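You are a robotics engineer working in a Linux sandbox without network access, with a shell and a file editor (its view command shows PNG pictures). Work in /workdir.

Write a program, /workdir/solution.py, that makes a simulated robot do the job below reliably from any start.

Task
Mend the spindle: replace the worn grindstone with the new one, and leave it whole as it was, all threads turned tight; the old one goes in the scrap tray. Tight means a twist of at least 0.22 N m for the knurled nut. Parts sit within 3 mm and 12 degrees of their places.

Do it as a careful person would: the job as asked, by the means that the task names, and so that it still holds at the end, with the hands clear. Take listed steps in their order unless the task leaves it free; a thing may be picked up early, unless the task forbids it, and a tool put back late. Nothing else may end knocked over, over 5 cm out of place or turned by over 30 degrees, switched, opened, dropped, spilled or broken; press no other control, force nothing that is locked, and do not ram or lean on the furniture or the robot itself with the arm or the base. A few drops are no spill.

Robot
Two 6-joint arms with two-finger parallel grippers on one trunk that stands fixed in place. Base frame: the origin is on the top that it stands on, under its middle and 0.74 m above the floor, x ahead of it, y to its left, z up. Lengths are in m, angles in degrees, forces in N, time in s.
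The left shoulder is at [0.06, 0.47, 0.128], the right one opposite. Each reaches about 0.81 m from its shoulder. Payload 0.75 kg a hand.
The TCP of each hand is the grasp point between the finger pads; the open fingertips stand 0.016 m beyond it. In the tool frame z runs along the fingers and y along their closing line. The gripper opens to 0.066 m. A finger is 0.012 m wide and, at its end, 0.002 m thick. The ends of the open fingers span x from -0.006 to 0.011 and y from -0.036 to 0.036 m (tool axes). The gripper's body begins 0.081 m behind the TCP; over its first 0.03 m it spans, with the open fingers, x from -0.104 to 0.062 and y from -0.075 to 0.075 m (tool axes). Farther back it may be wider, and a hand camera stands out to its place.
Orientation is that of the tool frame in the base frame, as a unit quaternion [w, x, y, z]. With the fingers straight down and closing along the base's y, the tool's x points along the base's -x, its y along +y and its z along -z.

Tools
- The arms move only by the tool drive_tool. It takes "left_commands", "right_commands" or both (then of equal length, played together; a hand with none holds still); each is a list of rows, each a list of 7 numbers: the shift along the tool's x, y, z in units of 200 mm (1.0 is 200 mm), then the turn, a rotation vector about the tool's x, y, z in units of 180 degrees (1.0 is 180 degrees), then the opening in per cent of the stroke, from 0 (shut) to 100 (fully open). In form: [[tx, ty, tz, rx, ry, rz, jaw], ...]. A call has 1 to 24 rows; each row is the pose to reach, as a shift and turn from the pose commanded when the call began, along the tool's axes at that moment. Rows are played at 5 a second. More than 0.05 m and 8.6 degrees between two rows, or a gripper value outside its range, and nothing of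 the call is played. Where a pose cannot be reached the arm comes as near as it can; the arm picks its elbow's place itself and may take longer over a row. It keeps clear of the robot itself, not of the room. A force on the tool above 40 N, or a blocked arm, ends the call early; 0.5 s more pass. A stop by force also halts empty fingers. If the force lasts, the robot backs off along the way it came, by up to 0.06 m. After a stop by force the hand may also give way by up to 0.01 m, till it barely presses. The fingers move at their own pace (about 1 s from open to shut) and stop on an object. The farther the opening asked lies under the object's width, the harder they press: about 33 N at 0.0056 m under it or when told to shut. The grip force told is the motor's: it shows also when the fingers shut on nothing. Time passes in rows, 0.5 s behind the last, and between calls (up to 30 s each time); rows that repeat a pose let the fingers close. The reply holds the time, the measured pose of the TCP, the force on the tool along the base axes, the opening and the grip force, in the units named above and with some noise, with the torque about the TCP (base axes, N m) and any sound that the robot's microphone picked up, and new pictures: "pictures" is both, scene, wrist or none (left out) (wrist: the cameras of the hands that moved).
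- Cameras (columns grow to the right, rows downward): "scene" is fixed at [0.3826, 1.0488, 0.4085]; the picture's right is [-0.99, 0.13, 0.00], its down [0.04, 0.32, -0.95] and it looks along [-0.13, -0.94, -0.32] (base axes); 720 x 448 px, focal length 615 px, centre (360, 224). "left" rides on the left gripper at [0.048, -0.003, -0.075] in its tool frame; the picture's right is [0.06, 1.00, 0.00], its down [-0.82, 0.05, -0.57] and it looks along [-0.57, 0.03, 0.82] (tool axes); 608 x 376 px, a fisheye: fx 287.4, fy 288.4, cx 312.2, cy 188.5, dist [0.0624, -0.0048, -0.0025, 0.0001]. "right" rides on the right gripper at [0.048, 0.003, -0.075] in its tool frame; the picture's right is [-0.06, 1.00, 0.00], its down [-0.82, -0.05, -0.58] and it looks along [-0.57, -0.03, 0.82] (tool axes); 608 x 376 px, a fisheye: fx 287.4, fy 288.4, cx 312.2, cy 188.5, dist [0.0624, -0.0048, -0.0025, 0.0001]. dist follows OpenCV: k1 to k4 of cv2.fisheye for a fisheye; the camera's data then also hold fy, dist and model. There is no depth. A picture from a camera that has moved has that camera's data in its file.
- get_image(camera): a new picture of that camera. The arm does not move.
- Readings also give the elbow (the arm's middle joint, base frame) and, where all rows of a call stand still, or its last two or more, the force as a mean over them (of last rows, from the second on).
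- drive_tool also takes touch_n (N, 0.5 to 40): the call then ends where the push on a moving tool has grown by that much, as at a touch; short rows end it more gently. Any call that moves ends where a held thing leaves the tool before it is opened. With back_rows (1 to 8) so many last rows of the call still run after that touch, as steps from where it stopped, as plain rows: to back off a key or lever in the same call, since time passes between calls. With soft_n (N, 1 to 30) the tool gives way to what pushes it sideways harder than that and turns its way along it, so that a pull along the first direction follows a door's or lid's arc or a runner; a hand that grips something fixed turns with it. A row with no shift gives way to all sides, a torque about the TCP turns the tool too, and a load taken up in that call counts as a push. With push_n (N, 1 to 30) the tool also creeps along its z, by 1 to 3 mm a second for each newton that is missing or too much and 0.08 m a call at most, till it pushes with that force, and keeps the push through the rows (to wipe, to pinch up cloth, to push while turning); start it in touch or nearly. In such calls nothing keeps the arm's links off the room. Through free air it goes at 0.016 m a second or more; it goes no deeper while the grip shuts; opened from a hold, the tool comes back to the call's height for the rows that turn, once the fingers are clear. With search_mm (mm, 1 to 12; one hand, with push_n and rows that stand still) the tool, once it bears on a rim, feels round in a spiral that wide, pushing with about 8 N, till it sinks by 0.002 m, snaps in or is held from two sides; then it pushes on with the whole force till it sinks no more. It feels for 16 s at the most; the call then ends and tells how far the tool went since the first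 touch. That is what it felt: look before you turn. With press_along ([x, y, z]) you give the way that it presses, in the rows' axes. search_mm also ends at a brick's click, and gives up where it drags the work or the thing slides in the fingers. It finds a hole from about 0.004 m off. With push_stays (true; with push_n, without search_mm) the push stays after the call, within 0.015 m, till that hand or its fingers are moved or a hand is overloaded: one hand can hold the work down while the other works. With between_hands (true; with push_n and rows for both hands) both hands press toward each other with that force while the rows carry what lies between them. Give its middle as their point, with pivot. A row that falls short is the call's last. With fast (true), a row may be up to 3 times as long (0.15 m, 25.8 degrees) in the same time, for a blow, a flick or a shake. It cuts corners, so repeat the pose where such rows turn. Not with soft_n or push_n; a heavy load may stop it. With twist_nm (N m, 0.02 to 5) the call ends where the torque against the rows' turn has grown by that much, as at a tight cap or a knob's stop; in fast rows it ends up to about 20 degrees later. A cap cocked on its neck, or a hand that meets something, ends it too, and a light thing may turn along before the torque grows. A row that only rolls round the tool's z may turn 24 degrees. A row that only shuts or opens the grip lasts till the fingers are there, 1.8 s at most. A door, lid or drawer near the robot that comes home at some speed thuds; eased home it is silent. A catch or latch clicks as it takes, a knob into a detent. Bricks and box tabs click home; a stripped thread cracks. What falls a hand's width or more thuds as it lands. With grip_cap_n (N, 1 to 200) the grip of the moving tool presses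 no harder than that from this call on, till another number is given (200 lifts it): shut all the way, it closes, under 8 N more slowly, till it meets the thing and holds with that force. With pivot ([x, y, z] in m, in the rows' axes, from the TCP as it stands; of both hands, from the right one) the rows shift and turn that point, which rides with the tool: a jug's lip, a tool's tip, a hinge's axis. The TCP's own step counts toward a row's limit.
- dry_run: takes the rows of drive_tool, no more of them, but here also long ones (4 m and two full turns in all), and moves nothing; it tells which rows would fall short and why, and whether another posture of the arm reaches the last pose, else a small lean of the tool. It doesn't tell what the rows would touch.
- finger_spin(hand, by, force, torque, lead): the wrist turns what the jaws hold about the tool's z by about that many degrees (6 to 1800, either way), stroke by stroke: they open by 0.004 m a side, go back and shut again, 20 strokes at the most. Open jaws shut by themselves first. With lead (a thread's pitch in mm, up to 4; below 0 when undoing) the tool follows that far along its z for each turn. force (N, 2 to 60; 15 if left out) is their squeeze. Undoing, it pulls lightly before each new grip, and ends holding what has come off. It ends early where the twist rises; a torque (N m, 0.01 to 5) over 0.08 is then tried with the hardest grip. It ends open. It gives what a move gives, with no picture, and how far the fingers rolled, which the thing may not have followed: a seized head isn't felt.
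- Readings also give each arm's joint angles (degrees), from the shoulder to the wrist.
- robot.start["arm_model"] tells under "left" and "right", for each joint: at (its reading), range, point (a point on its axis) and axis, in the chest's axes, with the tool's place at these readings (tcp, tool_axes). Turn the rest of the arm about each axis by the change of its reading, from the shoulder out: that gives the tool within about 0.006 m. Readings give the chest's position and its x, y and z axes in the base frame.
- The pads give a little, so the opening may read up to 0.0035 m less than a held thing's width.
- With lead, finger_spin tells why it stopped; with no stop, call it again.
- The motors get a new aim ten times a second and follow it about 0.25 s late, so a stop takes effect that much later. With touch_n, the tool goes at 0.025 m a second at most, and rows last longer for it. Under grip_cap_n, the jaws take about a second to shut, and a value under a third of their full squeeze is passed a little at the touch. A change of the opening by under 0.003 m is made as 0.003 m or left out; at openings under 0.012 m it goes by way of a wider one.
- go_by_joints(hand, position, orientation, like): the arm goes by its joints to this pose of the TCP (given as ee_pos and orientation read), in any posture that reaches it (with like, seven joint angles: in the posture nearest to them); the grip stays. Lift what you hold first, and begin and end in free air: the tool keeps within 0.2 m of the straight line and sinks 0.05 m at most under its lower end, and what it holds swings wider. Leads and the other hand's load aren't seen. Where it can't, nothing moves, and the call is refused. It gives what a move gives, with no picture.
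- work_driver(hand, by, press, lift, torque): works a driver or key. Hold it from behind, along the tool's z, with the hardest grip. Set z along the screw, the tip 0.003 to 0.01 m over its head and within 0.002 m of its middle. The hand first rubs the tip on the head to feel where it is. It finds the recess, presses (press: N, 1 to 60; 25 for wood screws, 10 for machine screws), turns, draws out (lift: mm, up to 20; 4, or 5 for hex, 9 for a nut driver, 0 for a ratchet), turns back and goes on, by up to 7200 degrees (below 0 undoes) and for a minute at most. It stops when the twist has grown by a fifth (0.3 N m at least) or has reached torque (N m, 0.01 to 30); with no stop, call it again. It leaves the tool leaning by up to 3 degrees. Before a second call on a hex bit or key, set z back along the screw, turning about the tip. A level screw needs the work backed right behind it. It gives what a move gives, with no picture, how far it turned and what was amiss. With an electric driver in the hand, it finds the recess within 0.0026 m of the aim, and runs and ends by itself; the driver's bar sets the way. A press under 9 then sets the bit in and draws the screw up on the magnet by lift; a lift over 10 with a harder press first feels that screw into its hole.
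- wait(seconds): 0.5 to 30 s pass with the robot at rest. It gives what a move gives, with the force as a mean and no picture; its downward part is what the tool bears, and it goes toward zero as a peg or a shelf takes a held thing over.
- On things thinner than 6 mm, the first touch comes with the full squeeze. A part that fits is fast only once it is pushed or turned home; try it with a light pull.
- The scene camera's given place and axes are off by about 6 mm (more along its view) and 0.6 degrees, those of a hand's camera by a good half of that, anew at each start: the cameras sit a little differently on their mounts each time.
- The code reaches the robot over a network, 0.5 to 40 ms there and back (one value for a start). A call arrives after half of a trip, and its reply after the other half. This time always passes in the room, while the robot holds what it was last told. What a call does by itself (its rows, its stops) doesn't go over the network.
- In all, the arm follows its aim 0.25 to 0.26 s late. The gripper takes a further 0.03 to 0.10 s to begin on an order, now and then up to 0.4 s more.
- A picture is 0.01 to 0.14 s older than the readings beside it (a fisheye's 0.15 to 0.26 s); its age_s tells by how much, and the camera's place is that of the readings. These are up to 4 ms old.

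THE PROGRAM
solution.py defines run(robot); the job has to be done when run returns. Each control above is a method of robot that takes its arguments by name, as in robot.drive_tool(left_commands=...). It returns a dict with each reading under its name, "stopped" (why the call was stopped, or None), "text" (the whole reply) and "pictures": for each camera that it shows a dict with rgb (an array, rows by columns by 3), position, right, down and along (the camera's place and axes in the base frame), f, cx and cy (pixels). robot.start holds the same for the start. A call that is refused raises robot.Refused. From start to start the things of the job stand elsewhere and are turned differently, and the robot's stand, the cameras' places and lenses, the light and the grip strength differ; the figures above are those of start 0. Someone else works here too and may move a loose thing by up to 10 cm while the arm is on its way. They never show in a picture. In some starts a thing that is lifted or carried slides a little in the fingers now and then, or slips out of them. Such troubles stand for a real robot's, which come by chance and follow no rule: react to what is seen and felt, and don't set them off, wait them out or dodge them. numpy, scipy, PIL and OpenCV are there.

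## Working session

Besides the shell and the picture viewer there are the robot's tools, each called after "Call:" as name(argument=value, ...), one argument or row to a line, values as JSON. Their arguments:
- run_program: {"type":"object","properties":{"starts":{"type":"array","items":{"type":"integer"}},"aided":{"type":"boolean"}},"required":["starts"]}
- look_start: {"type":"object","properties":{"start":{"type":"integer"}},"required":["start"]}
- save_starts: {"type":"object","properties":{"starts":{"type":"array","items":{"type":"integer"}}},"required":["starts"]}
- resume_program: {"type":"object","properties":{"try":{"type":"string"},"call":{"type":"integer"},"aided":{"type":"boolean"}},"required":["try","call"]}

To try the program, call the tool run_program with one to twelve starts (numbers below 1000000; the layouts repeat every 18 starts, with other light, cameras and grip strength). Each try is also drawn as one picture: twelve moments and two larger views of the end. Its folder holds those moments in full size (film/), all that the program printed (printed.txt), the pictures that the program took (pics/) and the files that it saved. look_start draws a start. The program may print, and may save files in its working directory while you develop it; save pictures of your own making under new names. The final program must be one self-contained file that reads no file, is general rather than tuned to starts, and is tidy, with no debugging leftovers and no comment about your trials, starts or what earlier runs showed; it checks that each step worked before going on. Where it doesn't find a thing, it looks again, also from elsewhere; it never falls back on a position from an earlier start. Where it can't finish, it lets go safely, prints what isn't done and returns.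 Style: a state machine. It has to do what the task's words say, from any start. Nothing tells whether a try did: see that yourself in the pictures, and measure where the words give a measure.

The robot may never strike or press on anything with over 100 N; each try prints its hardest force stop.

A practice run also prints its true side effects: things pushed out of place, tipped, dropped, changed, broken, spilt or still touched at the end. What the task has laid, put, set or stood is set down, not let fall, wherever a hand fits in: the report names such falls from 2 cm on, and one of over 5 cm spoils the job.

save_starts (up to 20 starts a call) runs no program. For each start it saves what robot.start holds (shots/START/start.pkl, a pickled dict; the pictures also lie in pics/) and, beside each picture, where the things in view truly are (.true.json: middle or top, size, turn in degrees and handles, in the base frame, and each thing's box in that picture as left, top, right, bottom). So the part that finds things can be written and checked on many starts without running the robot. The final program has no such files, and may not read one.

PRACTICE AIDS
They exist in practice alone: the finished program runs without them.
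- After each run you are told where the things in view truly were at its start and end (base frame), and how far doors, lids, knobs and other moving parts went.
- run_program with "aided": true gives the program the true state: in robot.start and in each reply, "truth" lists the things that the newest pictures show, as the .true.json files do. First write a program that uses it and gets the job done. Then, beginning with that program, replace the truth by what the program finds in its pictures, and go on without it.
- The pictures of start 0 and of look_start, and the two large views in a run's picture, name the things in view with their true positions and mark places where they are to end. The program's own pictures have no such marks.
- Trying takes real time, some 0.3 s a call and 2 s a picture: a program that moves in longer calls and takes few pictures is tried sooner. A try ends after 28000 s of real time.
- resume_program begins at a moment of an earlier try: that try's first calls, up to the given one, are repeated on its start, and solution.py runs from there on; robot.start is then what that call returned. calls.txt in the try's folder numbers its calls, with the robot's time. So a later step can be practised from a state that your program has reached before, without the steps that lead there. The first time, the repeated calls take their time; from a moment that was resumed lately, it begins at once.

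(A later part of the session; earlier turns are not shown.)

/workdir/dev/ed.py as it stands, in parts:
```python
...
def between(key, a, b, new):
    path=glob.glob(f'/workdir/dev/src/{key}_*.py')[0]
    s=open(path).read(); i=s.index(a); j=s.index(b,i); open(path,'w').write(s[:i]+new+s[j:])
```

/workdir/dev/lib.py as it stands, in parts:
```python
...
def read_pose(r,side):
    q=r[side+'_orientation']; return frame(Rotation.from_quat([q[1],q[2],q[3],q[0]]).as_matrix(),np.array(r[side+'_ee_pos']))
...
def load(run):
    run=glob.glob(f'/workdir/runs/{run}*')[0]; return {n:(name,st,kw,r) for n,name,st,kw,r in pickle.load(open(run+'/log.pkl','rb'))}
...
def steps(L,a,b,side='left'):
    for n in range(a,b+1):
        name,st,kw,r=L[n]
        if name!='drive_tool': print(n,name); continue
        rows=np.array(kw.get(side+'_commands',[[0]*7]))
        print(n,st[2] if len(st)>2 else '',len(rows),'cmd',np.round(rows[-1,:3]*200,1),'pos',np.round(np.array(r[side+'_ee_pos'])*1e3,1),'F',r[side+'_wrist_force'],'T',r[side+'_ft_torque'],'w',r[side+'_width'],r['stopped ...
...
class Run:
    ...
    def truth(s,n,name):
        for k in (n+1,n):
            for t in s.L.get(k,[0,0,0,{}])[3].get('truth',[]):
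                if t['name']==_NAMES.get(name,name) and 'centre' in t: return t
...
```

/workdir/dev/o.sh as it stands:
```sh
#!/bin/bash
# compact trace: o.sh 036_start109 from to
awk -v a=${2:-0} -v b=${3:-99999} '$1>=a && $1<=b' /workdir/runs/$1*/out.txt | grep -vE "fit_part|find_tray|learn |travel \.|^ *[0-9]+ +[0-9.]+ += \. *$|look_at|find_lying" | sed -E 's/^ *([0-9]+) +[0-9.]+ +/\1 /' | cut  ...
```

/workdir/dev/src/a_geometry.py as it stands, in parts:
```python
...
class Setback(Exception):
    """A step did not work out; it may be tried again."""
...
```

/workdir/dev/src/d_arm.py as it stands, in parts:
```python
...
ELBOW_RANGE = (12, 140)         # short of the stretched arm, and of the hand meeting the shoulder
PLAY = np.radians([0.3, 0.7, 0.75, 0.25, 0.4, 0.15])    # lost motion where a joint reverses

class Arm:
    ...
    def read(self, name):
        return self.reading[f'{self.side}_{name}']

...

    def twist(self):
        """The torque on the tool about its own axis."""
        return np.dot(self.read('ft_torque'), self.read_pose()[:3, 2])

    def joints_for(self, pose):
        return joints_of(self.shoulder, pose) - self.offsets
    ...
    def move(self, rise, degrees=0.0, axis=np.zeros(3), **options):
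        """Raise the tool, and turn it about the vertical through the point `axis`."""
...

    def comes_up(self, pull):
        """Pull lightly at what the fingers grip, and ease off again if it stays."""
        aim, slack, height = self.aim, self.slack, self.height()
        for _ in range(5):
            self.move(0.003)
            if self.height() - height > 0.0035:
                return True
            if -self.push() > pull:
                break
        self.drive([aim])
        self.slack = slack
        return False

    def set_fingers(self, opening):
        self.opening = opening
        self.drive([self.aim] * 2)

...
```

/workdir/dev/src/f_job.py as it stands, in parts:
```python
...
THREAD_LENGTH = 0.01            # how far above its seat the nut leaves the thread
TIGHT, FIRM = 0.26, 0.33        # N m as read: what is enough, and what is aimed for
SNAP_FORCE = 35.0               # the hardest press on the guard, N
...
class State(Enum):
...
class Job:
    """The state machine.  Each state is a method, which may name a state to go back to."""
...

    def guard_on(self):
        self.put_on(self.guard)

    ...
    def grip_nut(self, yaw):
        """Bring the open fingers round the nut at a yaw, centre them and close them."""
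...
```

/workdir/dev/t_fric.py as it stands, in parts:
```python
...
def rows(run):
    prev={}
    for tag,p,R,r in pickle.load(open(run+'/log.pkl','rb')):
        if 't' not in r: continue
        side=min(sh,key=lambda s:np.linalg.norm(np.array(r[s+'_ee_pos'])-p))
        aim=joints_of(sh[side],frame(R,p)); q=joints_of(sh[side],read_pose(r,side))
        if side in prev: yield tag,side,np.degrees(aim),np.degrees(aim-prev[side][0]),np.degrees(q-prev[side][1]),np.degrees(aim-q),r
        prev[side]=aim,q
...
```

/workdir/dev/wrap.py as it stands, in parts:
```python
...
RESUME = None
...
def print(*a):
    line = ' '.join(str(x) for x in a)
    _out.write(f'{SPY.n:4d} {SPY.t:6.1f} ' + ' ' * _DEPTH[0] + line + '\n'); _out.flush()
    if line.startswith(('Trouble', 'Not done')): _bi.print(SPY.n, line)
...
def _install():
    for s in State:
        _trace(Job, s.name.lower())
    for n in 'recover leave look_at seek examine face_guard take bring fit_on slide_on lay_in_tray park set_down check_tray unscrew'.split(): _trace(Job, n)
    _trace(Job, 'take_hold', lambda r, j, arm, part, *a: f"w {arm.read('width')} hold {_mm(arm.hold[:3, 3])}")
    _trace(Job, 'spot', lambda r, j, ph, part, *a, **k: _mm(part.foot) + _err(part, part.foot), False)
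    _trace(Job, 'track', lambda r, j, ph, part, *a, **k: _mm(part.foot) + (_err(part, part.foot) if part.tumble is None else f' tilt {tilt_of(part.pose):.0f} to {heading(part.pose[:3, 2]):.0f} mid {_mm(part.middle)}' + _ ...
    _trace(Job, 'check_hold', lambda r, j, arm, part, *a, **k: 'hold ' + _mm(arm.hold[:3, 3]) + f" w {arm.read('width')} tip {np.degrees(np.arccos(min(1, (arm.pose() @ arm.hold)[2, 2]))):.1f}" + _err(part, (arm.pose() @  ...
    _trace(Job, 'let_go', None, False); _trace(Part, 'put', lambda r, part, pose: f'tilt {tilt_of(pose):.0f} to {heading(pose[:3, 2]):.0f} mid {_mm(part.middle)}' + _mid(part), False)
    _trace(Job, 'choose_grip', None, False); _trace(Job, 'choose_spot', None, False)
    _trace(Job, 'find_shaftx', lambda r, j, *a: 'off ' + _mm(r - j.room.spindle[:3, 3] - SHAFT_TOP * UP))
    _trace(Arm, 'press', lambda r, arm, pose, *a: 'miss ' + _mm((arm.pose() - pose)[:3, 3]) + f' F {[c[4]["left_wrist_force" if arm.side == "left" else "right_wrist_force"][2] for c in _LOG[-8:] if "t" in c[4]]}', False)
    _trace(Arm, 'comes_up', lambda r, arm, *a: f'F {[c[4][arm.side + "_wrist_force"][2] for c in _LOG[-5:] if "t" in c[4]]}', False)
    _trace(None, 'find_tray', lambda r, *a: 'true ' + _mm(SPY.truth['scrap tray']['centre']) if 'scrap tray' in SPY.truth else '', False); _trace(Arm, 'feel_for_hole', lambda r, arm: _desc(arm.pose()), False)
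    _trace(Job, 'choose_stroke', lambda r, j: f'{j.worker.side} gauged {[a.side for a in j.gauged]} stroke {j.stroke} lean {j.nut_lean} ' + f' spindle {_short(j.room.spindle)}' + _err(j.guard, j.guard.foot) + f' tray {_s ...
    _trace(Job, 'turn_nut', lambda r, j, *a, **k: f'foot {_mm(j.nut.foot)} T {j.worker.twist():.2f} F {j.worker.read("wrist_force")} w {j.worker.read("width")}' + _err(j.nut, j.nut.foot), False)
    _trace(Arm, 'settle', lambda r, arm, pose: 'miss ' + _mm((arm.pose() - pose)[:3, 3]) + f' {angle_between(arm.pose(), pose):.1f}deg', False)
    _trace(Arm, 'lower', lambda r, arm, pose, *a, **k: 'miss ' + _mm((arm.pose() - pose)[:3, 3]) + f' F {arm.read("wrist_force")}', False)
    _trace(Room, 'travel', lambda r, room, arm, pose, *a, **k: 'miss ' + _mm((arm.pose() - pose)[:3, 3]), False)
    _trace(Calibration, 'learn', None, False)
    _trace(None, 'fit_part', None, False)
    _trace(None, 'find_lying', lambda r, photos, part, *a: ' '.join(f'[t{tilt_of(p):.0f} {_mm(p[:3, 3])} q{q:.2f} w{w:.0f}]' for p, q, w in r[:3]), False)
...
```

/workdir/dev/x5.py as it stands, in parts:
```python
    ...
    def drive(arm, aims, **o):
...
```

```bash
cd /workdir; for s in 113 121 122 123 125; do echo == $s; n=$(grep -m1 "INJECT guard" runs/036_start$s/out.txt | awk '{print $1}'); [ -n "$n" ] && dev/o.sh 036_start$s $n $((n+130)) | grep -E "put |check_hold|Trouble|choose_grip|lower|\*\*|^[0-9]+ [a-z]+_(off|on|in|out) |press" | head -16; done
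```

```text
== 113
501 fit_on left
503 ** stopped: None heard: thud
503 Trouble while trying to fit the guard: injected drop
505 guard_on 
505 put guard (241.7,178.4,12.0)@-175 = None tilt 0 to 0 mid (241.7,178.4,79.5) true (277.0,565.0,37.0) tilt 90
529 put guard (283.7,629.6,38.9) y-101/l-87 = None tilt 93 to -100 mid (272.1,563.2,35.5) true (277.0,565.0,37.0) tilt 90
529 choose_grip guard spindle = (left, (260.2,495.0,36.4) y-100/l43) 
532 choose_grip guard spindle = (left, (252.8,504.7,42.4) y71/l-38) 
559 lower left (252.5,502.3,44.0) y70/l-38 5 = False miss (-0.1,0.0,-0.0) F [0.0, -1.4, 2.3]
561 check_hold left guard = . hold (-99.3,0.5,89.2) w 0.025 tip 88.8 err(0.2,69.0,46.1) tilt 90 yaw 168.0
564 check_hold left guard = . hold (-99.3,0.5,89.2) w 0.0247 tip 1.7 err(0.3,6.7,7.6) tilt 7 yaw 149.0
571 lower left (223.9,362.9,115.6) y40/l50 5 = True miss (-1.6,-1.0,22.9) F [-1.3, 0.9, 9.6]
571 put guard (217.3,357.1,5.1)@-130 = None tilt 1 to 56 mid (217.3,357.1,72.6) true (220.0,354.0,71.0) tilt 8
580 put guard (205.8,353.4,-5.1)@-0 = None tilt 1 to 7 mid (205.8,353.4,62.4) true (214.0,352.0,68.0) tilt 0
582 choose_grip guard spindle = (left, (203.0,351.0,136.6) y-140/l-0) 
594 lower left (204.0,350.5,134.1) y-140/l-0 5 = False miss (0.2,-0.2,-0.7) F [-0.1, -0.9, 3.2]
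== 121
49 ** stopped: None heard: pop
50 ** stopped: None heard: thud
50 Trouble while trying to take off the guard: injected drop
52 guard_off 
58 put guard (172.0,-30.4,15.1)@0 = None tilt 1 to -90 mid (172.0,-30.4,82.6) true (177.0,-35.0,81.0) tilt 0
60 choose_grip guard table = (right, (174.1,-34.9,150.6) y-20/l10) 
78 lower right (175.8,-37.4,149.6) y-20/l10 5 = False miss (0.1,-1.0,-0.3) F [1.0, 1.3, 3.1]
80 check_hold right guard = . hold (-19.7,1.7,133.3) w 0.025 tip 0.8 err(-4.4,0.6,1.4) tilt 0 yaw 135.0
83 check_hold right guard = . hold (-19.4,1.9,132.8) w 0.025 tip 0.6 err(-3.3,0.4,0.8) tilt 1 yaw 135.0
93 lower right (203.7,-221.3,116.2) y-20/l10 5 = True miss (0.5,0.6,18.3) F [0.5, -1.3, 7.0]
93 put guard (200.9,-218.6,0.3)@130 = None tilt 0 to -114 mid (200.9,-218.6,67.8) true (203.0,-219.0,68.0) tilt 1
95 nut_off 
105 lower right (172.0,-31.3,121.1) y100/l5 5 = False miss (0.3,-0.6,1.1) F [0.2, 1.8, 2.8]
107 check_hold right nut = . hold (1.7,-1.3,20.1) w 0.0329 tip 0.0 err(-3.8,-0.0,2.0) tilt 0 yaw 135.0
== 122
536 fit_on left
537 Trouble while trying to fit the guard: injected drop
539 guard_on 
545 put guard (173.5,280.1,-2.6)@-0 = None tilt 1 to 106 mid (173.5,280.1,64.9) true (169.0,278.0,68.0) tilt 0
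549 choose_grip guard spindle = (left, (175.0,281.1,134.1) y-20/l-0) 
564 lower left (175.3,280.1,135.1) y-20/l-0 5 = False miss (-0.1,0.0,0.6) F [0.5, -0.1, 1.3]
566 check_hold left guard = . hold (0.8,-0.4,135.0) w 0.025 tip 0.6 err(5.6,2.5,-0.1) tilt 0 yaw -106.0
567 fit_on left
569 check_hold left guard = . hold (0.4,-0.3,134.8) w 0.025 tip 0.8 err(5.9,2.2,1.7) tilt 0 yaw -133.0
569 slide_on left (253.9,178.1,148.9) y-48/l-0
601 lower left (253.9,178.1,136.9) y-48/l-0 5 = True miss (1.0,-1.7,12.9) F [-0.5, 1.1, 8.2]
608 ** stopped: None heard: snap
609 press left (253.9,178.1,148.9) y-48/l-0 35 = True miss (0.4,0.3,-0.5) F [5.7, 10.7, 15.0, 17.0, 17.3, 22.2, 19.6, 1.2]
609 put guard (255.0,178.0,13.6)@-135 = None tilt 1 to 127 mid (255.0,178.0,81.1) true (248.0,177.0,80.0) tilt 0
== 123
45 ** stopped: None heard: pop
46 Trouble while trying to take off the guard: injected drop
48 guard_off 
58 put guard (405.2,300.1,37.7) y-125/l-90 = None tilt 90 to -129 mid (363.1,247.4,37.5) true (366.0,246.0,37.0) tilt 90
58 choose_grip guard table = (left, (323.9,198.3,43.8) y51/l-25) 
72 lower left (324.1,201.9,44.6) y51/l-24 5 = False miss (0.3,-0.2,0.2) F [0.4, -1.3, 1.4]
74 check_hold left guard = . hold (-115.1,-0.5,60.7) w 0.0243 tip 89.0 err(40.4,56.7,45.8) tilt 90 yaw 140.0
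78 check_hold left guard = . hold (-115.1,-0.5,60.7) w 0.0243 tip 1.8 err(-2.0,0.7,6.7) tilt 2 yaw 145.0
87 lower left (304.7,204.2,112.1) y40/l65 5 = True miss (-0.1,1.0,23.1) F [0.2, 1.5, 6.5]
87 put guard (299.7,200.0,5.3)@-140 = None tilt 0 to 90 mid (299.7,200.0,72.8) true (304.0,200.0,68.0) tilt 0
99 put guard (300.0,199.9,-0.3)@-0 = None tilt 1 to 78 mid (300.0,199.9,67.2) true (304.0,200.0,68.0) tilt 0
99 nut_off 
110 lower left (147.6,109.3,122.2) y90/l10 5 = False miss (0.9,0.3,0.0) F [0.8, -1.4, 1.9]
112 check_hold left nut = . hold (0.3,0.1,19.4) w 0.0331 tip 0.0 err(-1.6,5.8,2.4) tilt 0 yaw 90.0
== 125
```

```bash
cd /workdir; for s in 108 109 110 111 112 113 115 119 121 122 123 125; do echo == $s; grep -E "INJECT|Trouble|Not done" runs/036_start$s/out.txt | sed -E 's/^ *([0-9]+) +[0-9.]+ +/\1 /; s/Trouble while trying to//' | grep -v "injected drop" | cut -c1-120 | awk '{k=$0; sub(/^[0-9]+ /,"",k); if (k!=p) print; p=k}' | head -9; done
```

```text
== 108
42 INJECT guard
82  take off the guard: the left arm did not get there: stopped in row 6 (left hand): the force on the tool passed its l
289 INJECT new stone
392 INJECT flange
658  fit the flange: no hand gets the flange to the spindle
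1625 Not done: fit the flange; start the nut on its thread; run the nut down; tighten the nut; fit the guard; check that
== 109
42 INJECT guard
337 INJECT flange
362  fit the flange: the fingers have not closed on the flange
445 INJECT nut
== 110
294 INJECT flange
363 INJECT nut
643 INJECT guard
655  fit the guard: no pose within reach is clear of the things around
655 Not done: fit the guard; check that all is in place
== 111
255 INJECT flange
308  take off the flange: no pose within reach is clear of the things around
308 Not done: take off the flange; put the worn stone in the scrap tray; fit the new stone; fit the flange; start the nu
== 112
42 INJECT guard
68  take off the guard: the left arm did not get there: stopped in row 3 (left hand): the held thing left the tool; the 
248 INJECT nut
370 INJECT flange
401  put the worn stone in the scrap tray: the left arm did not get there: stopped in row 21 (left hand): the held thing
670  tighten the nut: the nut took only 0.17 N m
688  tighten the nut: the nut took only 0.20 N m
705  tighten the nut: the nut took only 0.22 N m
== 113
160 INJECT nut
183 INJECT flange
501 INJECT guard
== 115
44 INJECT guard
61  take off the guard: no pose within reach is clear of the things around
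61 Not done: take off the guard; unscrew the nut; take off the flange; put the worn stone in the scrap tray; fit the new
== 119
44 INJECT guard
102  take off the guard: the left arm did not get there: out of reach
139 Not done: take off the guard; unscrew the nut; take off the flange; put the worn stone in the scrap tray; fit the ne
== 121
49 INJECT guard
237 INJECT flange
461 INJECT nut
614  start the nut on its thread: the nut is not to be seen
811  start the nut on its thread: no pose within reach is clear of the things around
811 Not done: start the nut on its thread; run the nut down; tighten the nut; fit the guard; check that all is in place
== 122
161 INJECT nut
219 INJECT flange
310 INJECT new stone
536 INJECT guard
== 123
45 INJECT guard
224 INJECT nut
247 INJECT flange
364 INJECT new stone
458  start the nut on its thread: the fingers do not get round the nut
556 Not done: start the nut on its thread; run the nut down; tighten the nut; fit the guard; check that all is in place
== 125
204 INJECT flange
273  take off the flange: the flange is not to be seen
329  take off the flange: the right arm did not get there: out of reach
407  take off the flange: the flange is not to be seen
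595 Not done: take off the flange; put the worn stone in the scrap tray; fit the new stone; fit the flange; start the nu
```

```bash
cd /workdir; cat dev/slips.py | head -40; for b in 028 029 030 031 032; do python3 dev/slips.py $b 2>&1 | cut -c1-170; done | head -70
```

```text
"""list slip-outs: where the hand was, and where the part came to lie"""
exec(open('/workdir/dev/lib.py').read())
np.set_printoptions(precision=0)
for pat in sys.argv[1:]:
    for d in sorted(glob.glob(f'/workdir/runs/{pat}*')):
        if not os.path.exists(d+'/log.pkl'): continue
        L=load(d.split('/')[-1])
        for n,(name,st,kw,r) in L.items():
            if 'left the tool' not in str(r.get('stopped')): continue
            side='left' if 'left_commands' in kw else 'right'; k=n-1
            while side+'_width' not in L[k][3]: k-=1
            p0=np.array(L[k][3][side+'_ee_pos']); p1=np.array(r[side+'_ee_pos'])
            held=min((t for t in L[k][3].get('truth',[]) if 'centre' in t and 'tray' not in t['name']),key=lambda t:np.linalg.norm(np.r_[t['centre'][:2],t['foot_top_z'][1]]-p0),default=None)
            seq=[]
            for m in range(n,n+12):
                for t in L.get(m,[0,0,0,{}])[3].get('truth',[]):
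                    if held and t['name']==held['name'] and 'centre' in t:
                        e=(tuple(int(1000*x) for x in t['centre']),t['tilt'])
                        if not seq or seq[-1]!=e: seq.append(e)
            print(d.split('/')[-1],n,held and held['name'],st[2:5],'rows',len(kw[side+'_commands']),r['stopped'][11:17],'from',p0*1e3,'to',p1*1e3,'heard',r.get('heard'),seq[:4])
031_start23 46 wheel guard ['move', 'take', 'take_off'] rows 11 row 10 from [249. 167. 143.] to [247. 167. 246.] heard pop [((248, 177, 81), 0)]
031_start23 70 wheel guard ['move', 'take', 'take_off'] rows 11 row 7  from [248. 168. 144.] to [248. 169. 209.] heard None [((247, 177, 81), 0)]
031_start31 215 knurled nut ['travel', 'go', 'hover'] rows 17 row 14 from [171. -33. 162.] to [304. -78. 105.] heard None [((312, 164, 17), 88), ((147, 310, 17), 90), ((1
031_start31 345 new grindstone ['travel', 'go', 'find_shaft'] rows 7 row 4  from [198. 140.  50.] to [196.  52. 142.] heard None [((207, 100, 13), 0)]
031_start40 193 knurled nut ['travel', 'go', 'hover'] rows 20 row 20 from [156. 110. 164.] to [305. 246.  52.] heard None [((297, 236, 8), 2), ((298, 238, 7), 0)]
031_start40 211 clamp flange ['move', 'take', 'take_off'] rows 5 row 5  from [161. 105. 107.] to [161. 106. 151.] heard None [((150, 100, 93), 0)]
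032_start40 190 knurled nut ['travel', 'go', 'hover'] rows 21 row 18 from [157. 111. 152.] to [292. 261.  55.] heard None [((281, 221, 7), 0)]
032_start64 231 worn grindstone ['travel', 'go', 'look_at'] rows 10 row 9  from [248. 174. 148.] to [337. 295. 218.] heard thud [((340, 272, 13), 0)]
032_start64 339 clamp flange ['travel', 'go', 'fit_on'] rows 19 row 5  from [299.  57.  43.] to [294.  69.  75.] heard None [((292, 66, 7), 0)]
032_start68 261 new grindstone ['travel', 'go', 'hover'] rows 24 row 24 from [112. -71.  46.] to [176.  55. 115.] heard thud [((172, 63, 13), 0)]
032_start68 366 knurled nut ['travel', 'go', 'fit_on'] rows 16 row 8  from [338. 281.  44.] to [302. 234. 142.] heard None [((267, 251, 22), 169)]
```

```bash
cd /workdir; for s in 108 109 110 111 112 113 115 119 121 122 123 125; do grep -E "INJECT" runs/036_start$s/out.txt | while read n t a b c; do [ "$b" != guard ] && echo "$s $n $b $(dev/o.sh 036_start$s $n $((n+60)) 200 | grep -m1 -E "^[0-9]+ put " | sed -E 's/.*= None//')"; done; done
```

```text
108 289 new  tilt 13 to -138 mid (191.4,89.3,21.3) true (186.0,86.0,19.0) tilt 13
108 392 flange  tilt 0 to 0 mid (251.8,179.8,93.0) true (148.0,278.0,15.0) tilt 124
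109 337 flange  tilt 23 to -105 mid (236.9,266.8,12.9) true (234.0,267.0,14.0) tilt 24
109 445 nut  tilt 0 to 0 mid (179.7,177.2,117.0) true (215.0,239.0,19.0) tilt 0
110 294 flange  tilt 0 to 0 mid (243.4,179.3,93.0) true (305.0,54.0,7.0) tilt 0
110 363 nut  tilt 0 to 0 mid (243.4,179.3,117.0) true (302.0,193.0,19.0) tilt 180
111 255 flange  tilt 133 to -1 mid (-83.9,-160.3,9.0) true (231.0,79.0,8.0) tilt 175
112 248 nut  tilt 179 to -84 mid (398.3,-1.6,12.4) true (397.0,8.0,7.0) tilt 180
112 370 flange  tilt 1 to 45 mid (119.6,217.0,3.1) true (117.0,220.0,7.0) tilt 0
113 160 nut  tilt 1 to 93 mid (302.1,113.0,10.8) true (305.0,114.0,7.0) tilt 0
113 183 flange  tilt 2 to 109 mid (294.0,212.0,19.7) true (298.0,211.0,19.0) tilt 0
121 237 flange  tilt 31 to -60 mid (332.6,-60.7,15.0) true (337.0,-64.0,16.0) tilt 31
121 461 nut  tilt 78 to -133 mid (362.8,-296.8,11.0) true (-1681.0,-1483.0,-733.0) tilt 180
122 161 nut  tilt 0 to 89 mid (307.4,226.3,17.5) true (302.0,226.0,19.0) tilt 0
122 219 flange  tilt 25 to 66 mid (407.4,247.2,17.3) true (402.0,246.0,15.0) tilt 26
122 310 new  tilt 0 to -103 mid (132.2,19.3,8.7) true (124.0,22.0,13.0) tilt 0
123 224 nut  tilt 2 to 164 mid (166.0,5.1,9.0) true (167.0,3.0,7.0) tilt 0
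123 247 flange  tilt 8 to 163 mid (188.8,49.2,20.8) true (191.0,47.0,22.0) tilt 9
123 364 new  tilt 2 to -175 mid (122.4,270.4,10.1) true (123.0,267.0,13.0) tilt 0
125 204 flange 
```

```bash
cd /workdir; dev/o.sh 036_start112 636 730 140 | grep -v settle | head -50; cat runs/036_start112/printed.txt | tail -5; python3 - <<'EOF'
exec(open('dev/lib.py').read())
L=load('036_start112'); steps(L,654,671)
EOF
```

```text
638 turn_nut 90 -60 = False foot (151.7,99.8,104.2) T -0.07 F [-1.3, -1.2, -0.4] w 0.0322 err(1.7,-0.2,3.2) tilt 0 yaw -163.0
641 track . nut = True (151.0,99.7,104.8) err(1.0,-0.3,3.8) tilt 0 yaw -163.0
646 turn_nut 90 -60 = False foot (151.0,99.7,104.1) T -0.05 F [-1.1, 0.7, -0.3] w 0.0322 err(1.0,-0.3,4.1) tilt 0 yaw 47.0
649 track . nut = True (151.6,100.0,103.7) err(1.6,0.0,3.7) tilt 0 yaw 47.0
653 ** stopped: stopped in row 7 (left hand): the torque grew by the amount asked; the commanded pose is now the measured one heard: None
653 turn_nut 90 -60 = True foot (151.6,100.0,103.4) T 0.28 F [1.8, -1.3, 6.0] w 0.0322 err(1.6,0.0,3.4) tilt 0 yaw 3.0
653 = State.NUT_TIGHT 
653 nut_tight 
656 track . nut = True (151.3,99.8,103.2) err(1.3,-0.2,3.2) tilt 0 yaw 3.0
670 Trouble while trying to tighten the nut: the nut took only 0.17 N m
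670 recover 
671 nut_tight 
674 track . nut = True (151.2,100.0,103.1) err(1.2,-0.0,3.1) tilt 0 yaw 3.0
688 Trouble while trying to tighten the nut: the nut took only 0.20 N m
688 recover 
689 nut_tight 
692 track . nut = True (151.5,99.7,103.4) err(1.5,-0.3,3.4) tilt 0 yaw 2.0
705 Trouble while trying to tighten the nut: the nut took only 0.22 N m
705 recover 
706 nut_tight 
709 track . nut = True (151.4,100.0,103.5) err(1.4,-0.0,3.5) tilt 0 yaw 1.0
722 guard_on 
722 bring guard spindle
722 take guard spindle
722 face_guard 
726 spot . guard (317.1,168.3,0.0) 0.12 = True (316.0,171.8,-0.4) err(1.0,-2.2,-0.4) tilt 0 yaw -155.0
728 spot . guard (316.0,171.8,-0.4) 0.12 = True (318.6,171.8,-1.2) err(3.6,-2.2,-1.2) tilt 0 yaw -155.0
730 spot . guard (318.6,171.8,-1.2) 0.12 = True (316.7,168.7,0.9) err(1.7,-5.3,0.9) tilt 0 yaw -155.0
730 choose_grip guard spindle = (left, (316.0,172.7,137.6) y100/l10) 
730 take_hold left guard (316.0,172.7,137.6) y100/l10
401 Trouble while trying to put the worn stone in the scrap tray: the left arm did not get there: stopped in row 21 (left hand): the held thing left the tool; the commanded pose is now the measured one
670 Trouble while trying to tighten the nut: the nut took only 0.17 N m
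688 Trouble while trying to tighten the nut: the nut took only 0.20 N m
705 Trouble while trying to tighten the nut: the nut took only 0.22 N m
calls 801 t 1144.0 real 1681 from 14:24:58 cpu 175
654 set_fingers 2 cmd [-0.  0. -0.] pos [160.3 110.2 118.2] F [1.1, -3.9, 1.7] T [0.13, 0.06, -0.05] w 0.0484 
655 follow 7 cmd [ 0.6  3.7 -0.2] pos [157.6 112.8 115.6] F [1.1, -5.9, -0.2] T [-0.01, 0.05, 0.08] w 0.0484 
656 get_image
657 follow 1 cmd [ 4.2 -0.9 -5.5] pos [157.9 111.1 120.2] F [0.5, 2.1, -2.6] T [-0.19, 0.04, 0.03] w 0.0484 
658 follow 1 cmd [-2.7  2.8  4.9] pos [156.9 111.5 118.4] F [1.5, -4.8, 0.5] T [0.17, -0.04, -0.03] w 0.0484 
659 set_fingers 2 cmd [0. 0. 0.] pos [156.7 111.5 117.9] F [1.4, -5.2, 2.8] T [0.28, -0.12, 0.03] w 0.0331 
660 follow 1 cmd [-2.1 -1.2 -0.1] pos [156.7 111.6 117.9] F [0.8, -5.2, 0.1] T [-0.13, -0.25, 0.15] w 0.0331 
661 follow 1 cmd [-0. -0.  0.] pos [156.8 111.8 117.9] F [1.2, -4.1, -0.3] T [-0.1, -0.16, 0.2] w 0.033 
662 follow 1 cmd [-0.  -0.1  0. ] pos [156.6 111.9 118. ] F [1.3, -3.0, 0.1] T [-0.1, -0.15, 0.16] w 0.033 
663 follow 1 cmd [-0.  -0.1  0. ] pos [156.8 112.4 118. ] F [0.9, -3.3, -2.6] T [-0.15, -0.07, 0.09] w 0.0329 
664 follow 1 cmd [-0.  -0.1  0. ] pos [157.  112.5 117.8] F [1.1, -6.5, 1.9] T [0.01, -0.09, 0.16] w 0.0329 
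665 follow 1 cmd [-0.  -0.1 -0. ] pos [157.1 112.9 117.8] F [0.4, -3.2, 0.5] T [-0.13, -0.11, 0.08] w 0.0328 
666 follow 1 cmd [-0.  -0.1 -0. ] pos [157.3 113.2 117.8] F [0.0, -3.2, -0.8] T [-0.13, -0.08, -0.02] w 0.0326 
667 follow 1 cmd [ 3.7 -2.5 -3.5] pos [157.3 113.2 117.8] F [-0.5, -1.6, -3.0] T [0.29, -0.18, 0.07] w 0.0326 
668 follow 1 cmd [-0.  -0.1 -0. ] pos [157.4 113.  118. ] F [-1.6, 2.1, -4.2] T [-0.07, -0.34, 0.14] w 0.0324 
669 follow 1 cmd [1.8 0.2 0.1] pos [157.4 112.9 118. ] F [-0.3, 5.5, 0.3] T [0.02, 0.13, -0.06] w 0.0324 
670 set_fingers 2 cmd [ 0. -0. -0.] pos [158.  111.5 118.9] F [0.5, 1.5, -1.7] T [0.15, 0.15, 0.01] w 0.0484 
671 set_fingers 2 cmd [ 0. -0. -0.] pos [159.  110.4 120.6] F [-0.3, 3.1, -2.4] T [-0.18, 0.02, 0.02] w 0.066 
```

```bash
cd /workdir; python3 - <<'EOF'
exec(open('dev/lib.py').read())
L=load('036_start112')
for n in list(range(651,654))+list(range(659,670))+list(range(711,722)):
    name,st,kw,r=L[n]
    if name!='drive_tool': continue
    P=read_pose(r,'left'); rows=np.array(kw['left_commands'])
    print(n,st[2],'rz',np.round(rows[-1,3:6]*180,2),'twist %.3f'%np.dot(r['left_ft_torque'],P[:3,2]),r['left_joint angles'],r['left_width'],r['left_gripper_force'])
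EOF
```

```text
651 follow rz [-0.33 -0.68 -0.01] twist 0.024 [74.4, 1.5, 0.0, 109.7, 0.9, 61.8, 156.3] 0.0484 0.0
652 set_fingers rz [-0. -0. -0.] twist -0.025 [74.4, 1.6, 0.0, 109.7, 1.0, 62.0, 156.3] 0.0322 33.3
653 follow rz [-25.57   3.09 147.76] twist 0.281 [70.4, 5.0, 0.0, 105.6, 8.2, 68.0, 105.9] 0.0322 33.5
659 set_fingers rz [ 0. -0. -0.] twist -0.011 [74.4, 1.8, 0.0, 109.7, 1.1, 61.7, 155.8] 0.0331 33.3
660 follow rz [-0.38 -0.32  0.89] twist -0.121 [74.3, 1.8, 0.0, 109.8, 1.3, 61.7, 155.5] 0.0331 33.0
661 follow rz [-0.23  0.04  1.19] twist -0.180 [74.1, 1.8, 0.0, 109.7, 1.7, 61.8, 154.3] 0.033 33.1
662 follow rz [-0.23  0.04  1.19] twist -0.141 [73.9, 1.8, 0.0, 109.7, 2.0, 61.9, 153.1] 0.033 32.8
663 follow rz [-0.23  0.04  1.19] twist -0.080 [73.7, 1.8, 0.0, 109.7, 2.4, 62.0, 151.0] 0.0329 33.3
664 follow rz [-0.23  0.04  1.19] twist -0.148 [73.7, 1.8, 0.0, 109.7, 2.5, 62.0, 150.0] 0.0329 33.2
665 follow rz [-0.23  0.04  1.19] twist -0.065 [73.5, 1.8, 0.0, 109.7, 2.7, 62.1, 148.4] 0.0328 32.7
666 follow rz [-0.23  0.04  1.19] twist 0.031 [73.3, 1.8, 0.0, 109.7, 3.0, 62.3, 146.3] 0.0326 32.8
667 follow rz [0.21 0.65 1.24] twist -0.052 [73.3, 1.8, 0.0, 109.7, 3.1, 62.3, 145.5] 0.0326 33.1
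668 follow rz [-0.23  0.05  1.19] twist -0.099 [73.1, 2.0, 0.0, 109.4, 3.4, 62.7, 143.7] 0.0324 33.1
669 follow rz [ 0.57  0.14 -0.73] twist 0.044 [73.1, 2.0, 0.0, 109.4, 3.4, 62.7, 143.7] 0.0324 32.3
711 set_fingers rz [-0. -0. -0.] twist 0.024 [74.5, 1.8, 0.0, 109.3, 1.0, 62.3, 156.1] 0.0331 33.1
712 follow rz [-0.38  0.13  0.93] twist -0.140 [74.5, 1.8, 0.0, 109.4, 1.0, 62.3, 156.1] 0.0331 33.1
713 follow rz [-0.41 -0.31  1.19] twist -0.245 [74.2, 1.8, 0.0, 109.4, 1.5, 62.3, 155.1] 0.0331 33.1
714 follow rz [-0.22  0.04  1.19] twist -0.252 [74.0, 1.8, 0.0, 109.4, 2.0, 62.3, 153.6] 0.0331 33.2
715 follow rz [-0.22  0.04  1.19] twist -0.211 [73.9, 1.7, 0.0, 109.4, 2.0, 62.4, 151.8] 0.033 33.2
716 follow rz [-0.22  0.04  1.19] twist -0.212 [73.7, 1.8, 0.0, 109.4, 2.4, 62.5, 150.3] 0.033 32.9
717 follow rz [-0.22  0.04  1.19] twist -0.094 [73.6, 1.8, 0.0, 109.4, 2.5, 62.6, 148.4] 0.0329 33.2
718 follow rz [-0.22  0.04  1.19] twist -0.105 [73.4, 1.8, 0.0, 109.4, 2.9, 62.7, 147.3] 0.0328 33.2
719 follow rz [-0.23  0.04  1.19] twist -0.055 [73.3, 1.8, 0.0, 109.4, 3.0, 62.8, 145.5] 0.0328 33.5
720 follow rz [ 0.57  0.15 -0.73] twist -0.001 [73.3, 1.8, 0.0, 109.4, 3.0, 62.8, 145.3] 0.0328 33.0
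721 set_fingers rz [0. 0. 0.] twist -0.021 [73.3, 1.8, 0.0, 109.4, 3.0, 62.8, 145.4] 0.0477 0.0
```

```bash
cd /workdir; ls runs/036_start112 | grep -v snap; python3 - <<'EOF'
exec(open('dev/lib.py').read())
L=load('036_start112')
for n in (650,657,711,724):
    for t in L[n][3].get('truth',[]):
        if 'nut' in t['name'] or 'spindle' in t['name'] : print(n,t)
EOF
python3 - <<'EOF'
exec(open('/workdir/dev/lib.py').read())
for d in sorted(glob.glob('/workdir/runs/03[126]*')):
    if not os.path.exists(d+'/log.pkl'): continue
    L=load(d.split('/')[-1]); seq=[]
    for n,(name,st,kw,r) in L.items():
        if name=='drive_tool' and 'nut_tight' in st[:5] and 'grip_nut' not in st:
            side='left' if 'left_commands' in kw else 'right'
            seq.append('%d'%round(-100*np.dot(r[side+'_ft_torque'],read_pose(r,side)[:3,2]))); g=r[side+'_gripper_force'] if r[side+'_gripper_force']>5 else g; w=r[side+'_width'] if r[side+'_gripper_force']>5 else w
    ls=[l for l in open(d+'/out.txt') if 'choose_stroke' in l]; tr=[l for l in open(d+'/out.txt') if 'track . nut' in l]
    if seq: print(d.split('/')[-1],ls[0].split('lean')[1][:4],g,w,tr[-1].split('err')[1][:16],' '.join(seq[:14]))
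EOF
```

```text
calls.txt
film
film.png
log.pkl
out.txt
pics
printed.txt
solution.py
start.pkl
650 {'name': 'knurled nut', 'centre': [0.15, 0.1, 0.107], 'size': [0.034, 0.034, 0.014], 'yaw': 47.0, 'tilt': 0, 'foot_top_z': [0.1, 0.114]}
657 {'name': 'knurled nut', 'centre': [0.15, 0.1, 0.107], 'size': [0.034, 0.034, 0.014], 'yaw': 3.0, 'tilt': 0, 'foot_top_z': [0.1, 0.114]}
711 {'name': 'knurled nut', 'centre': [0.15, 0.1, 0.107], 'size': [0.034, 0.034, 0.014], 'yaw': 1.0, 'tilt': 0, 'foot_top_z': [0.1, 0.114]}
724 {'name': 'knurled nut', 'centre': [0.15, 0.1, 0.107], 'size': [0.034, 0.034, 0.014], 'yaw': 1.0, 'tilt': 0, 'foot_top_z': [0.1, 0.114]}
031_start19  0   27.5 0.0332 (2.1,1.0,2.0) ti 20 29 29 38 36 37 37 34 30 8 2 1
031_start20  0   30.7 0.0323 (-3.6,2.5,2.0) t 18 9 11 23 24 33 15 0 1
031_start23  0   31.4 0.033 (-3.0,5.4,2.4) t 13 26 30 35 14 0 0
031_start32  0   32.0 0.0324 (4.7,3.7,2.5) ti 6 11 24 29 36 8 -1 2
031_start33  10  33.1 0.0322 (-2.8,2.3,1.3) t 18 26 31 37 16 1 1
031_start40  10  33.2 0.0323 (3.8,-0.3,1.1) t 15 27 37 21 6 -1
031_start47  0   32.6 0.033 (-1.7,4.7,3.0) t 14 31 35 38 40 22 6 1
032_start23  0   31.4 0.0328 (-3.2,4.7,2.3) t 20 27 30 31 20 24 20 20 3 -4 0
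032_start31  10  32.7 0.0324 (-3.9,-0.3,1.6)  17 29 40 16 3 -2
032_start40  10  32.6 0.0326 (3.3,-0.6,1.5) t 16 27 38 33 6 -2
032_start54  0   31.3 0.0322 (4.6,2.3,1.5) ti 12 24 24 18 9 8 14 23 11 1 -2
032_start57  15  33.0 0.033 (-0.4,4.5,2.9) t 11 17 25 19 28 25 24 26 18 22 10 4 14 24
032_start60  15  32.7 0.0328 (-7.9,0.9,2.3) t 5 13 21 13 18 22 21 21 25 27 21 4 2
032_start61  0   32.7 0.0323 (5.6,2.7,1.9) ti 21 32 48 34 4 0
032_start64  0   33.2 0.0322 (-0.2,4.5,1.8) t 2 7 22 29 6 3 -1
032_start65  0   33.0 0.0324 (-2.4,4.6,2.6) t 9 19 29 33 22 -5 1
032_start70  0   31.0 0.0322 (3.3,1.1,0.3) ti 13 10 8 16 22 27 31 6 0 -1
032_start71  0   32.9 0.0323 (3.2,4.4,2.0) ti 10 7 6 9 16 19 25 30 36 15 -2 0
036_start109  0   29.2 0.0331 (3.3,1.1,1.5) ti 21 33 17 3 1
036_start110  0   32.9 0.0328 (-4.1,3.6,1.7) t 25 31 33 34 40 20 -1 1
036_start112  10  33.0 0.0328 (1.4,-0.0,3.5) t 12 18 14 8 15 7 -3 5 10 -4 3 13 13 20
036_start113  0   33.0 0.0324 (-4.4,3.5,3.0) t 12 7 21 25 29 17 -1 -1
036_start122  0   33.4 0.033 (5.5,4.3,1.9) ti 20 28 33 14 -1 -2
```

```bash
cd /workdir; cat dev/resume.sh dev/build.sh; ls runs/036_start112/snap*; cat > dev/x6.py <<'EOF'


def nut_tight(self):
    """experiment: how much twist does the grip bear?"""
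    arm, nut = self.worker, self.nut
    roll = np.radians([0, 0, 0, 0, 0, 1.2])
    for trial in range(12):
        way, nut.bite = trial % 2, (0.01, 0.01, 0.0125, 0.0125)[trial % 4]
        self.grip_nut(self.stroke[1] - 15 * (trial // 4))
        rest, series, fx = arm.twist(), [], []
        for _ in range(8):
            arm.drive([arm.aim + roll]) if way else arm.move(0, -1.2, nut.foot)
            series.append(round(-100 * arm.twist())); fx.append(round(np.dot(arm.read('wrist_force'), arm.read_pose()[:3, 0])))
        _bi.print('roll' if way else 'move', nut.bite, 'rest %.2f' % rest, series, 'fx', fx, arm.read('width'), SPY.truth['knurled nut']['yaw'])
        arm.drive([arm.aim - roll]); arm.set_fingers(nut.opening)
    return State.DONE
Job.nut_tight = nut_tight
EOF
```

```text
#!/bin/bash
# resume.sh <snapshot file>
cd /workdir; dev/build.sh dev; sed -i "s#^RESUME = None#RESUME = '$(realpath $1)'#" solution.py
#!/bin/bash
# build.sh            -> final solution.py
# build.sh dev [file] -> with the logging wrapper (and an optional experiment that redefines run)
cd /workdir
cat dev/src/*.py > solution.py
if [ "$1" = dev ]; then cat $2 dev/wrap.py >> solution.py; fi
python3 -m py_compile solution.py && rm -rf __pycache__ && wc -l solution.py
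runs/036_start112/snap_0_survey.pkl
runs/036_start112/snap_115_nut_off.pkl
runs/036_start112/snap_21_gauge.pkl
runs/036_start112/snap_249_recover.pkl
runs/036_start112/snap_251_nut_off.pkl
runs/036_start112/snap_28_guard_off.pkl
runs/036_start112/snap_349_flange_off.pkl
runs/036_start112/snap_371_recover.pkl
runs/036_start112/snap_373_flange_off.pkl
runs/036_start112/snap_380_worn_out.pkl
runs/036_start112/snap_401_recover.pkl
runs/036_start112/snap_403_worn_out.pkl
runs/036_start112/snap_43_recover.pkl
runs/036_start112/snap_445_new_in.pkl
runs/036_start112/snap_45_guard_off.pkl
runs/036_start112/snap_489_flange_on.pkl
runs/036_start112/snap_533_nut_on.pkl
runs/036_start112/snap_559_nut_down.pkl
runs/036_start112/snap_653_nut_tight.pkl
runs/036_start112/snap_670_recover.pkl
runs/036_start112/snap_671_nut_tight.pkl
runs/036_start112/snap_688_recover.pkl
runs/036_start112/snap_689_nut_tight.pkl
runs/036_start112/snap_68_recover.pkl
runs/036_start112/snap_705_recover.pkl
runs/036_start112/snap_706_nut_tight.pkl
runs/036_start112/snap_70_guard_off.pkl
runs/036_start112/snap_722_guard_on.pkl
runs/036_start112/snap_796_check.pkl
runs/036_start112/snap_800_leave.pkl
```

```bash
cd /workdir; cat > dev/resume.sh <<'EOF'
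#!/bin/bash
# resume.sh <snapshot file> [experiment]
cd /workdir; dev/build.sh dev $2; sed -i "s#^RESUME = None#RESUME = '$(realpath $1)'#" solution.py
EOF
dev/resume.sh runs/036_start112/snap_653_nut_tight.pkl dev/x6.py
```

```text
2173 solution.py
```

Call:
resume_program(
  try="runs/036_start112",
  call=653,
  aided=true,
)

```text
start 112: the program ran to its end; ended at 1161 s after 187 calls; force stops 0; side effects: none; picture: runs/037_start112/film.png
truly, at the start (base frame, m): new grindstone middle [0.169, 0.275, 0.013], turned -93.0 degrees; clamp flange middle [0.15, 0.1, 0.093], turned 90.0 degrees; wheel guard middle [0.15, 0.1, 0.08], turned 90.0 degrees; worn grindstone middle [0.15, 0.1, 0.074], turned 90.0 degrees; scrap tray top [0.16, -0.2, 0.004], turned 90.0 degrees; scrap tray middle [0.16, -0.2, 0.011], turned 90.0 degrees
truly, at the end (base frame, m): new grindstone middle [0.15, 0.1, 0.074], turned -136.0 degrees; clamp flange middle [0.15, 0.1, 0.093], turned 16.0 degrees; knurled nut middle [0.15, 0.1, 0.107], turned -8.0 degrees; wheel guard middle [0.315, 0.174, 0.068], turned -155.0 degrees; worn grindstone middle [0.16, -0.207, 0.017], turned -174.0 degrees; scrap tray top [0.16, -0.2, 0.004], turned 90.0 degrees; scrap tray middle [0.16, -0.2, 0.011], turned 90.0 degrees
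move 0.01 rest 0.04 [16, 20, 19, 21, 15, 15, 8, 2] fx [2, 3, 1, -1, 0, -1, 0, 1] 0.0325 2.0
roll 0.01 rest 0.03 [13, 29, 22, 25, 23, 24, 18, 19] fx [6, 5, 6, 6, 4, 2, 4, 4] 0.0328 2.0
move 0.0125 rest -0.03 [19, 17, 23, 17, 16, 12, 10, -1] fx [1, -1, -2, -2, -3, -3, -6, -6] 0.0326 1.0
roll 0.0125 rest -0.04 [19, 32, 28, 24, 24, 20, 15, 21] fx [7, 7, 5, 6, 3, 2, 0, 3] 0.0328 1.0
move 0.01 rest -0.02 [17, 30, 38, 40, 43, 49, 50, 60] fx [-3, -1, -2, -4, -5, -3, -2, 0] 0.0322 -3.0
roll 0.01 rest 0.01 [3, 14, 22, 26, 35, 39, 46, 54] fx [-2, 0, -3, 0, 1, -1, -1, -1] 0.0322 -4.0
move 0.0125 rest -0.00 [0, 7, 12, 20, 32, 33, 45, 49] fx [-3, -2, 2, -2, -3, -3, -3, -4] 0.0322 -5.0
roll 0.0125 rest -0.01 [13, 11, 3, 21, 22, 33, 39, 41] fx [4, 4, 3, 2, 4, 3, 2, 1] 0.0322 -5.0
move 0.01 rest -0.08 [19, 30, 39, 34, 39, 35, 29, 31] fx [-3, 0, -3, -2, -2, -2, -3, -1] 0.0331 -6.0
roll 0.01 rest -0.01 [18, 29, 39, 41, 36, 32, 35, 41] fx [0, 4, -1, 3, 2, 1, 0, 0] 0.0331 -7.0
move 0.0125 rest 0.01 [21, 31, 41, 36, 36, 37, 31, 28] fx [-3, -2, -2, -2, -1, -1, -1, -2] 0.0331 -8.0
roll 0.0125 rest 0.01 [11, 33, 48, 53, 49, 45, 44, 47] fx [4, 2, 4, 3, 3, 2, 1, 2] 0.0331 -8.0
calls 840 t 1161.1 real 281 from 15:42:40 cpu 6
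```

```bash
cd /workdir; python3 - <<'EOF'
import sys; sys.path.insert(0,'/workdir/dev'); from ed import *
between('f','    def nut_tight(self):','    def guard_on(self):','''    def nut_tight(self):
        arm, nut, tries = self.worker, self.nut, self.setbacks[State.NUT_TIGHT]
        self.grip_nut(self.stroke[1] - 10 * tries)      # the pads hold better on some knurls
        twist = arm.wring(FIRM)
        arm.set_fingers(nut.opening)
        if twist < SNUG:
            return State.NUT_DOWN
        if twist < (FIRM if tries < 3 else TIGHT):
            raise Setback(f'the nut took only {twist:.2f} N m')
        arm.move(nut.bite + 0.025, pace=0.012)

''')
sub('f',"TIGHT, FIRM = 0.26, 0.33        # N m as read: what is enough, and what is aimed for","TIGHT, FIRM = 0.28, 0.35        # N m as read: what is enough, and what is aimed for")
sub('d','''    def twist(self):
        """The torque on the tool about its own axis."""
        return np.dot(self.read('ft_torque'), self.read_pose()[:3, 2])

''','')
sub('d','''    def comes_up(self, pull):''','''    def wring(self, torque):
        """Roll the wrist on till a torque is met or the fingers slip.  Returns the most it met."""
        roll, twists = np.radians([0, 0, 0, 0, 0, 1.2]), [0]
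        while max(twists) < torque and len(twists) < 26 and np.sum(np.greater(twists, SNUG)) < 6:
            self.drive([self.aim + roll])
            twists.append(-np.dot(self.read('ft_torque'), self.read_pose()[:3, 2]))
        self.drive([self.aim - roll])
        return max(twists)

    def comes_up(self, pull):''')
sub('d',"PLAY = np.radians(","SNUG = 0.15                     # N m: more twist than friction alone gives\nPLAY = np.radians(")
EOF
sed -i 's/T {j.worker.twist():.2f} //' dev/wrap.py; sed -i "s/_trace(Arm, 'comes_up'/_trace(Arm, 'wring', None, False); _trace(Arm, 'comes_up'/" dev/wrap.py; grep -n "twist()" dev/src/* dev/wrap.py; dev/o.sh 036_start123 430 500 170 | head -40
```

```text
430 check_hold left flange = . hold (1.0,0.3,20.4) w 0.0254 tip 0.9 err(-1.6,4.3,4.3) tilt 1 yaw -144.0
430 slide_on left (154.9,104.3,107.3) y-10/l10
433 settle left (154.9,104.3,137.8) y-10/l10 = None miss (0.5,-0.4,0.6) 0.3deg
442 lower left (154.9,104.3,95.3) y-10/l10 5 = True miss (-1.2,-0.6,15.2) F [-2.1, -2.5, 6.1]
442 = True 
442 = True 
442 = left 
442 put flange (149.2,104.7,90.6)@-10 = None tilt 0 to 21 mid (149.2,104.7,97.6) true (150.0,100.0,93.0) tilt 0
444 let_go left spindle = None 
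445 track . flange = True (149.0,104.4,93.4) err(-1.0,4.4,7.4) tilt 0 yaw -144.0
445 nut_on 
445 bring nut spindle
445 take nut spindle
445 choose_grip nut spindle = (left, (168.7,0.5,22.1) y-60/l15) 
445 take_hold left nut (168.7,0.5,22.1) y-60/l15
448 spot . nut (166.0,5.1,2.0) 0.12 = True (166.8,5.3,3.3) err(-0.2,2.3,3.3) tilt 0 yaw -73.0
451 settle left (169.5,0.7,39.4) y-60/l15 = None miss (-0.2,0.6,0.8) 0.1deg
452 spot . nut (166.8,5.3,3.3) 0.03 = True (166.7,5.6,2.9) err(-0.3,2.6,2.9) tilt 0 yaw -73.0
456 lower left (169.4,0.9,23.0) y-60/l15 5 = True miss (0.0,-0.9,7.6) F [-0.2, 2.4, 6.7]
458 lower left (169.4,0.9,23.0) y-60/l15 7 = True miss (0.1,-0.9,7.6) F [-0.7, 3.9, 6.2]
458 Trouble while trying to start the nut on its thread: the fingers do not get round the nut
458 recover 
459 nut_on 
459 bring nut spindle
459 take nut spindle
459 choose_grip nut spindle = (left, (169.4,0.9,23.0) y-60/l15) 
459 take_hold left nut (169.4,0.9,23.0) y-60/l15
462 spot . nut (166.7,5.6,2.9) 0.12 = True (166.5,5.3,3.8) err(-0.5,2.3,3.8) tilt 0 yaw -73.0
471 settle left (169.2,0.6,39.9) y-60/l15 = None miss (0.7,0.6,-0.7) 0.3deg
472 spot . nut (166.5,5.3,3.8) 0.03 = True (166.0,5.1,3.6) err(-1.0,2.1,3.6) tilt 0 yaw -73.0
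478 lower left (168.7,0.4,23.7) y-60/l15 5 = True miss (-0.3,0.7,7.1) F [0.8, 1.7, 6.5]
480 lower left (168.7,0.4,23.7) y-60/l15 7 = True miss (-0.3,0.7,7.1) F [0.0, 3.7, 6.9]
480 Trouble while trying to start the nut on its thread: the fingers do not get round the nut
480 recover 
481 nut_on 
481 bring nut spindle
481 take nut spindle
481 choose_grip nut spindle = (left, (168.7,0.4,23.7) y-60/l15) 
481 take_hold left nut (168.7,0.4,23.7) y-60/l15
484 spot . nut (166.0,5.1,3.6) 0.12 = True (166.6,5.2,3.9) err(-0.4,2.2,3.9) tilt 0 yaw -73.0
```

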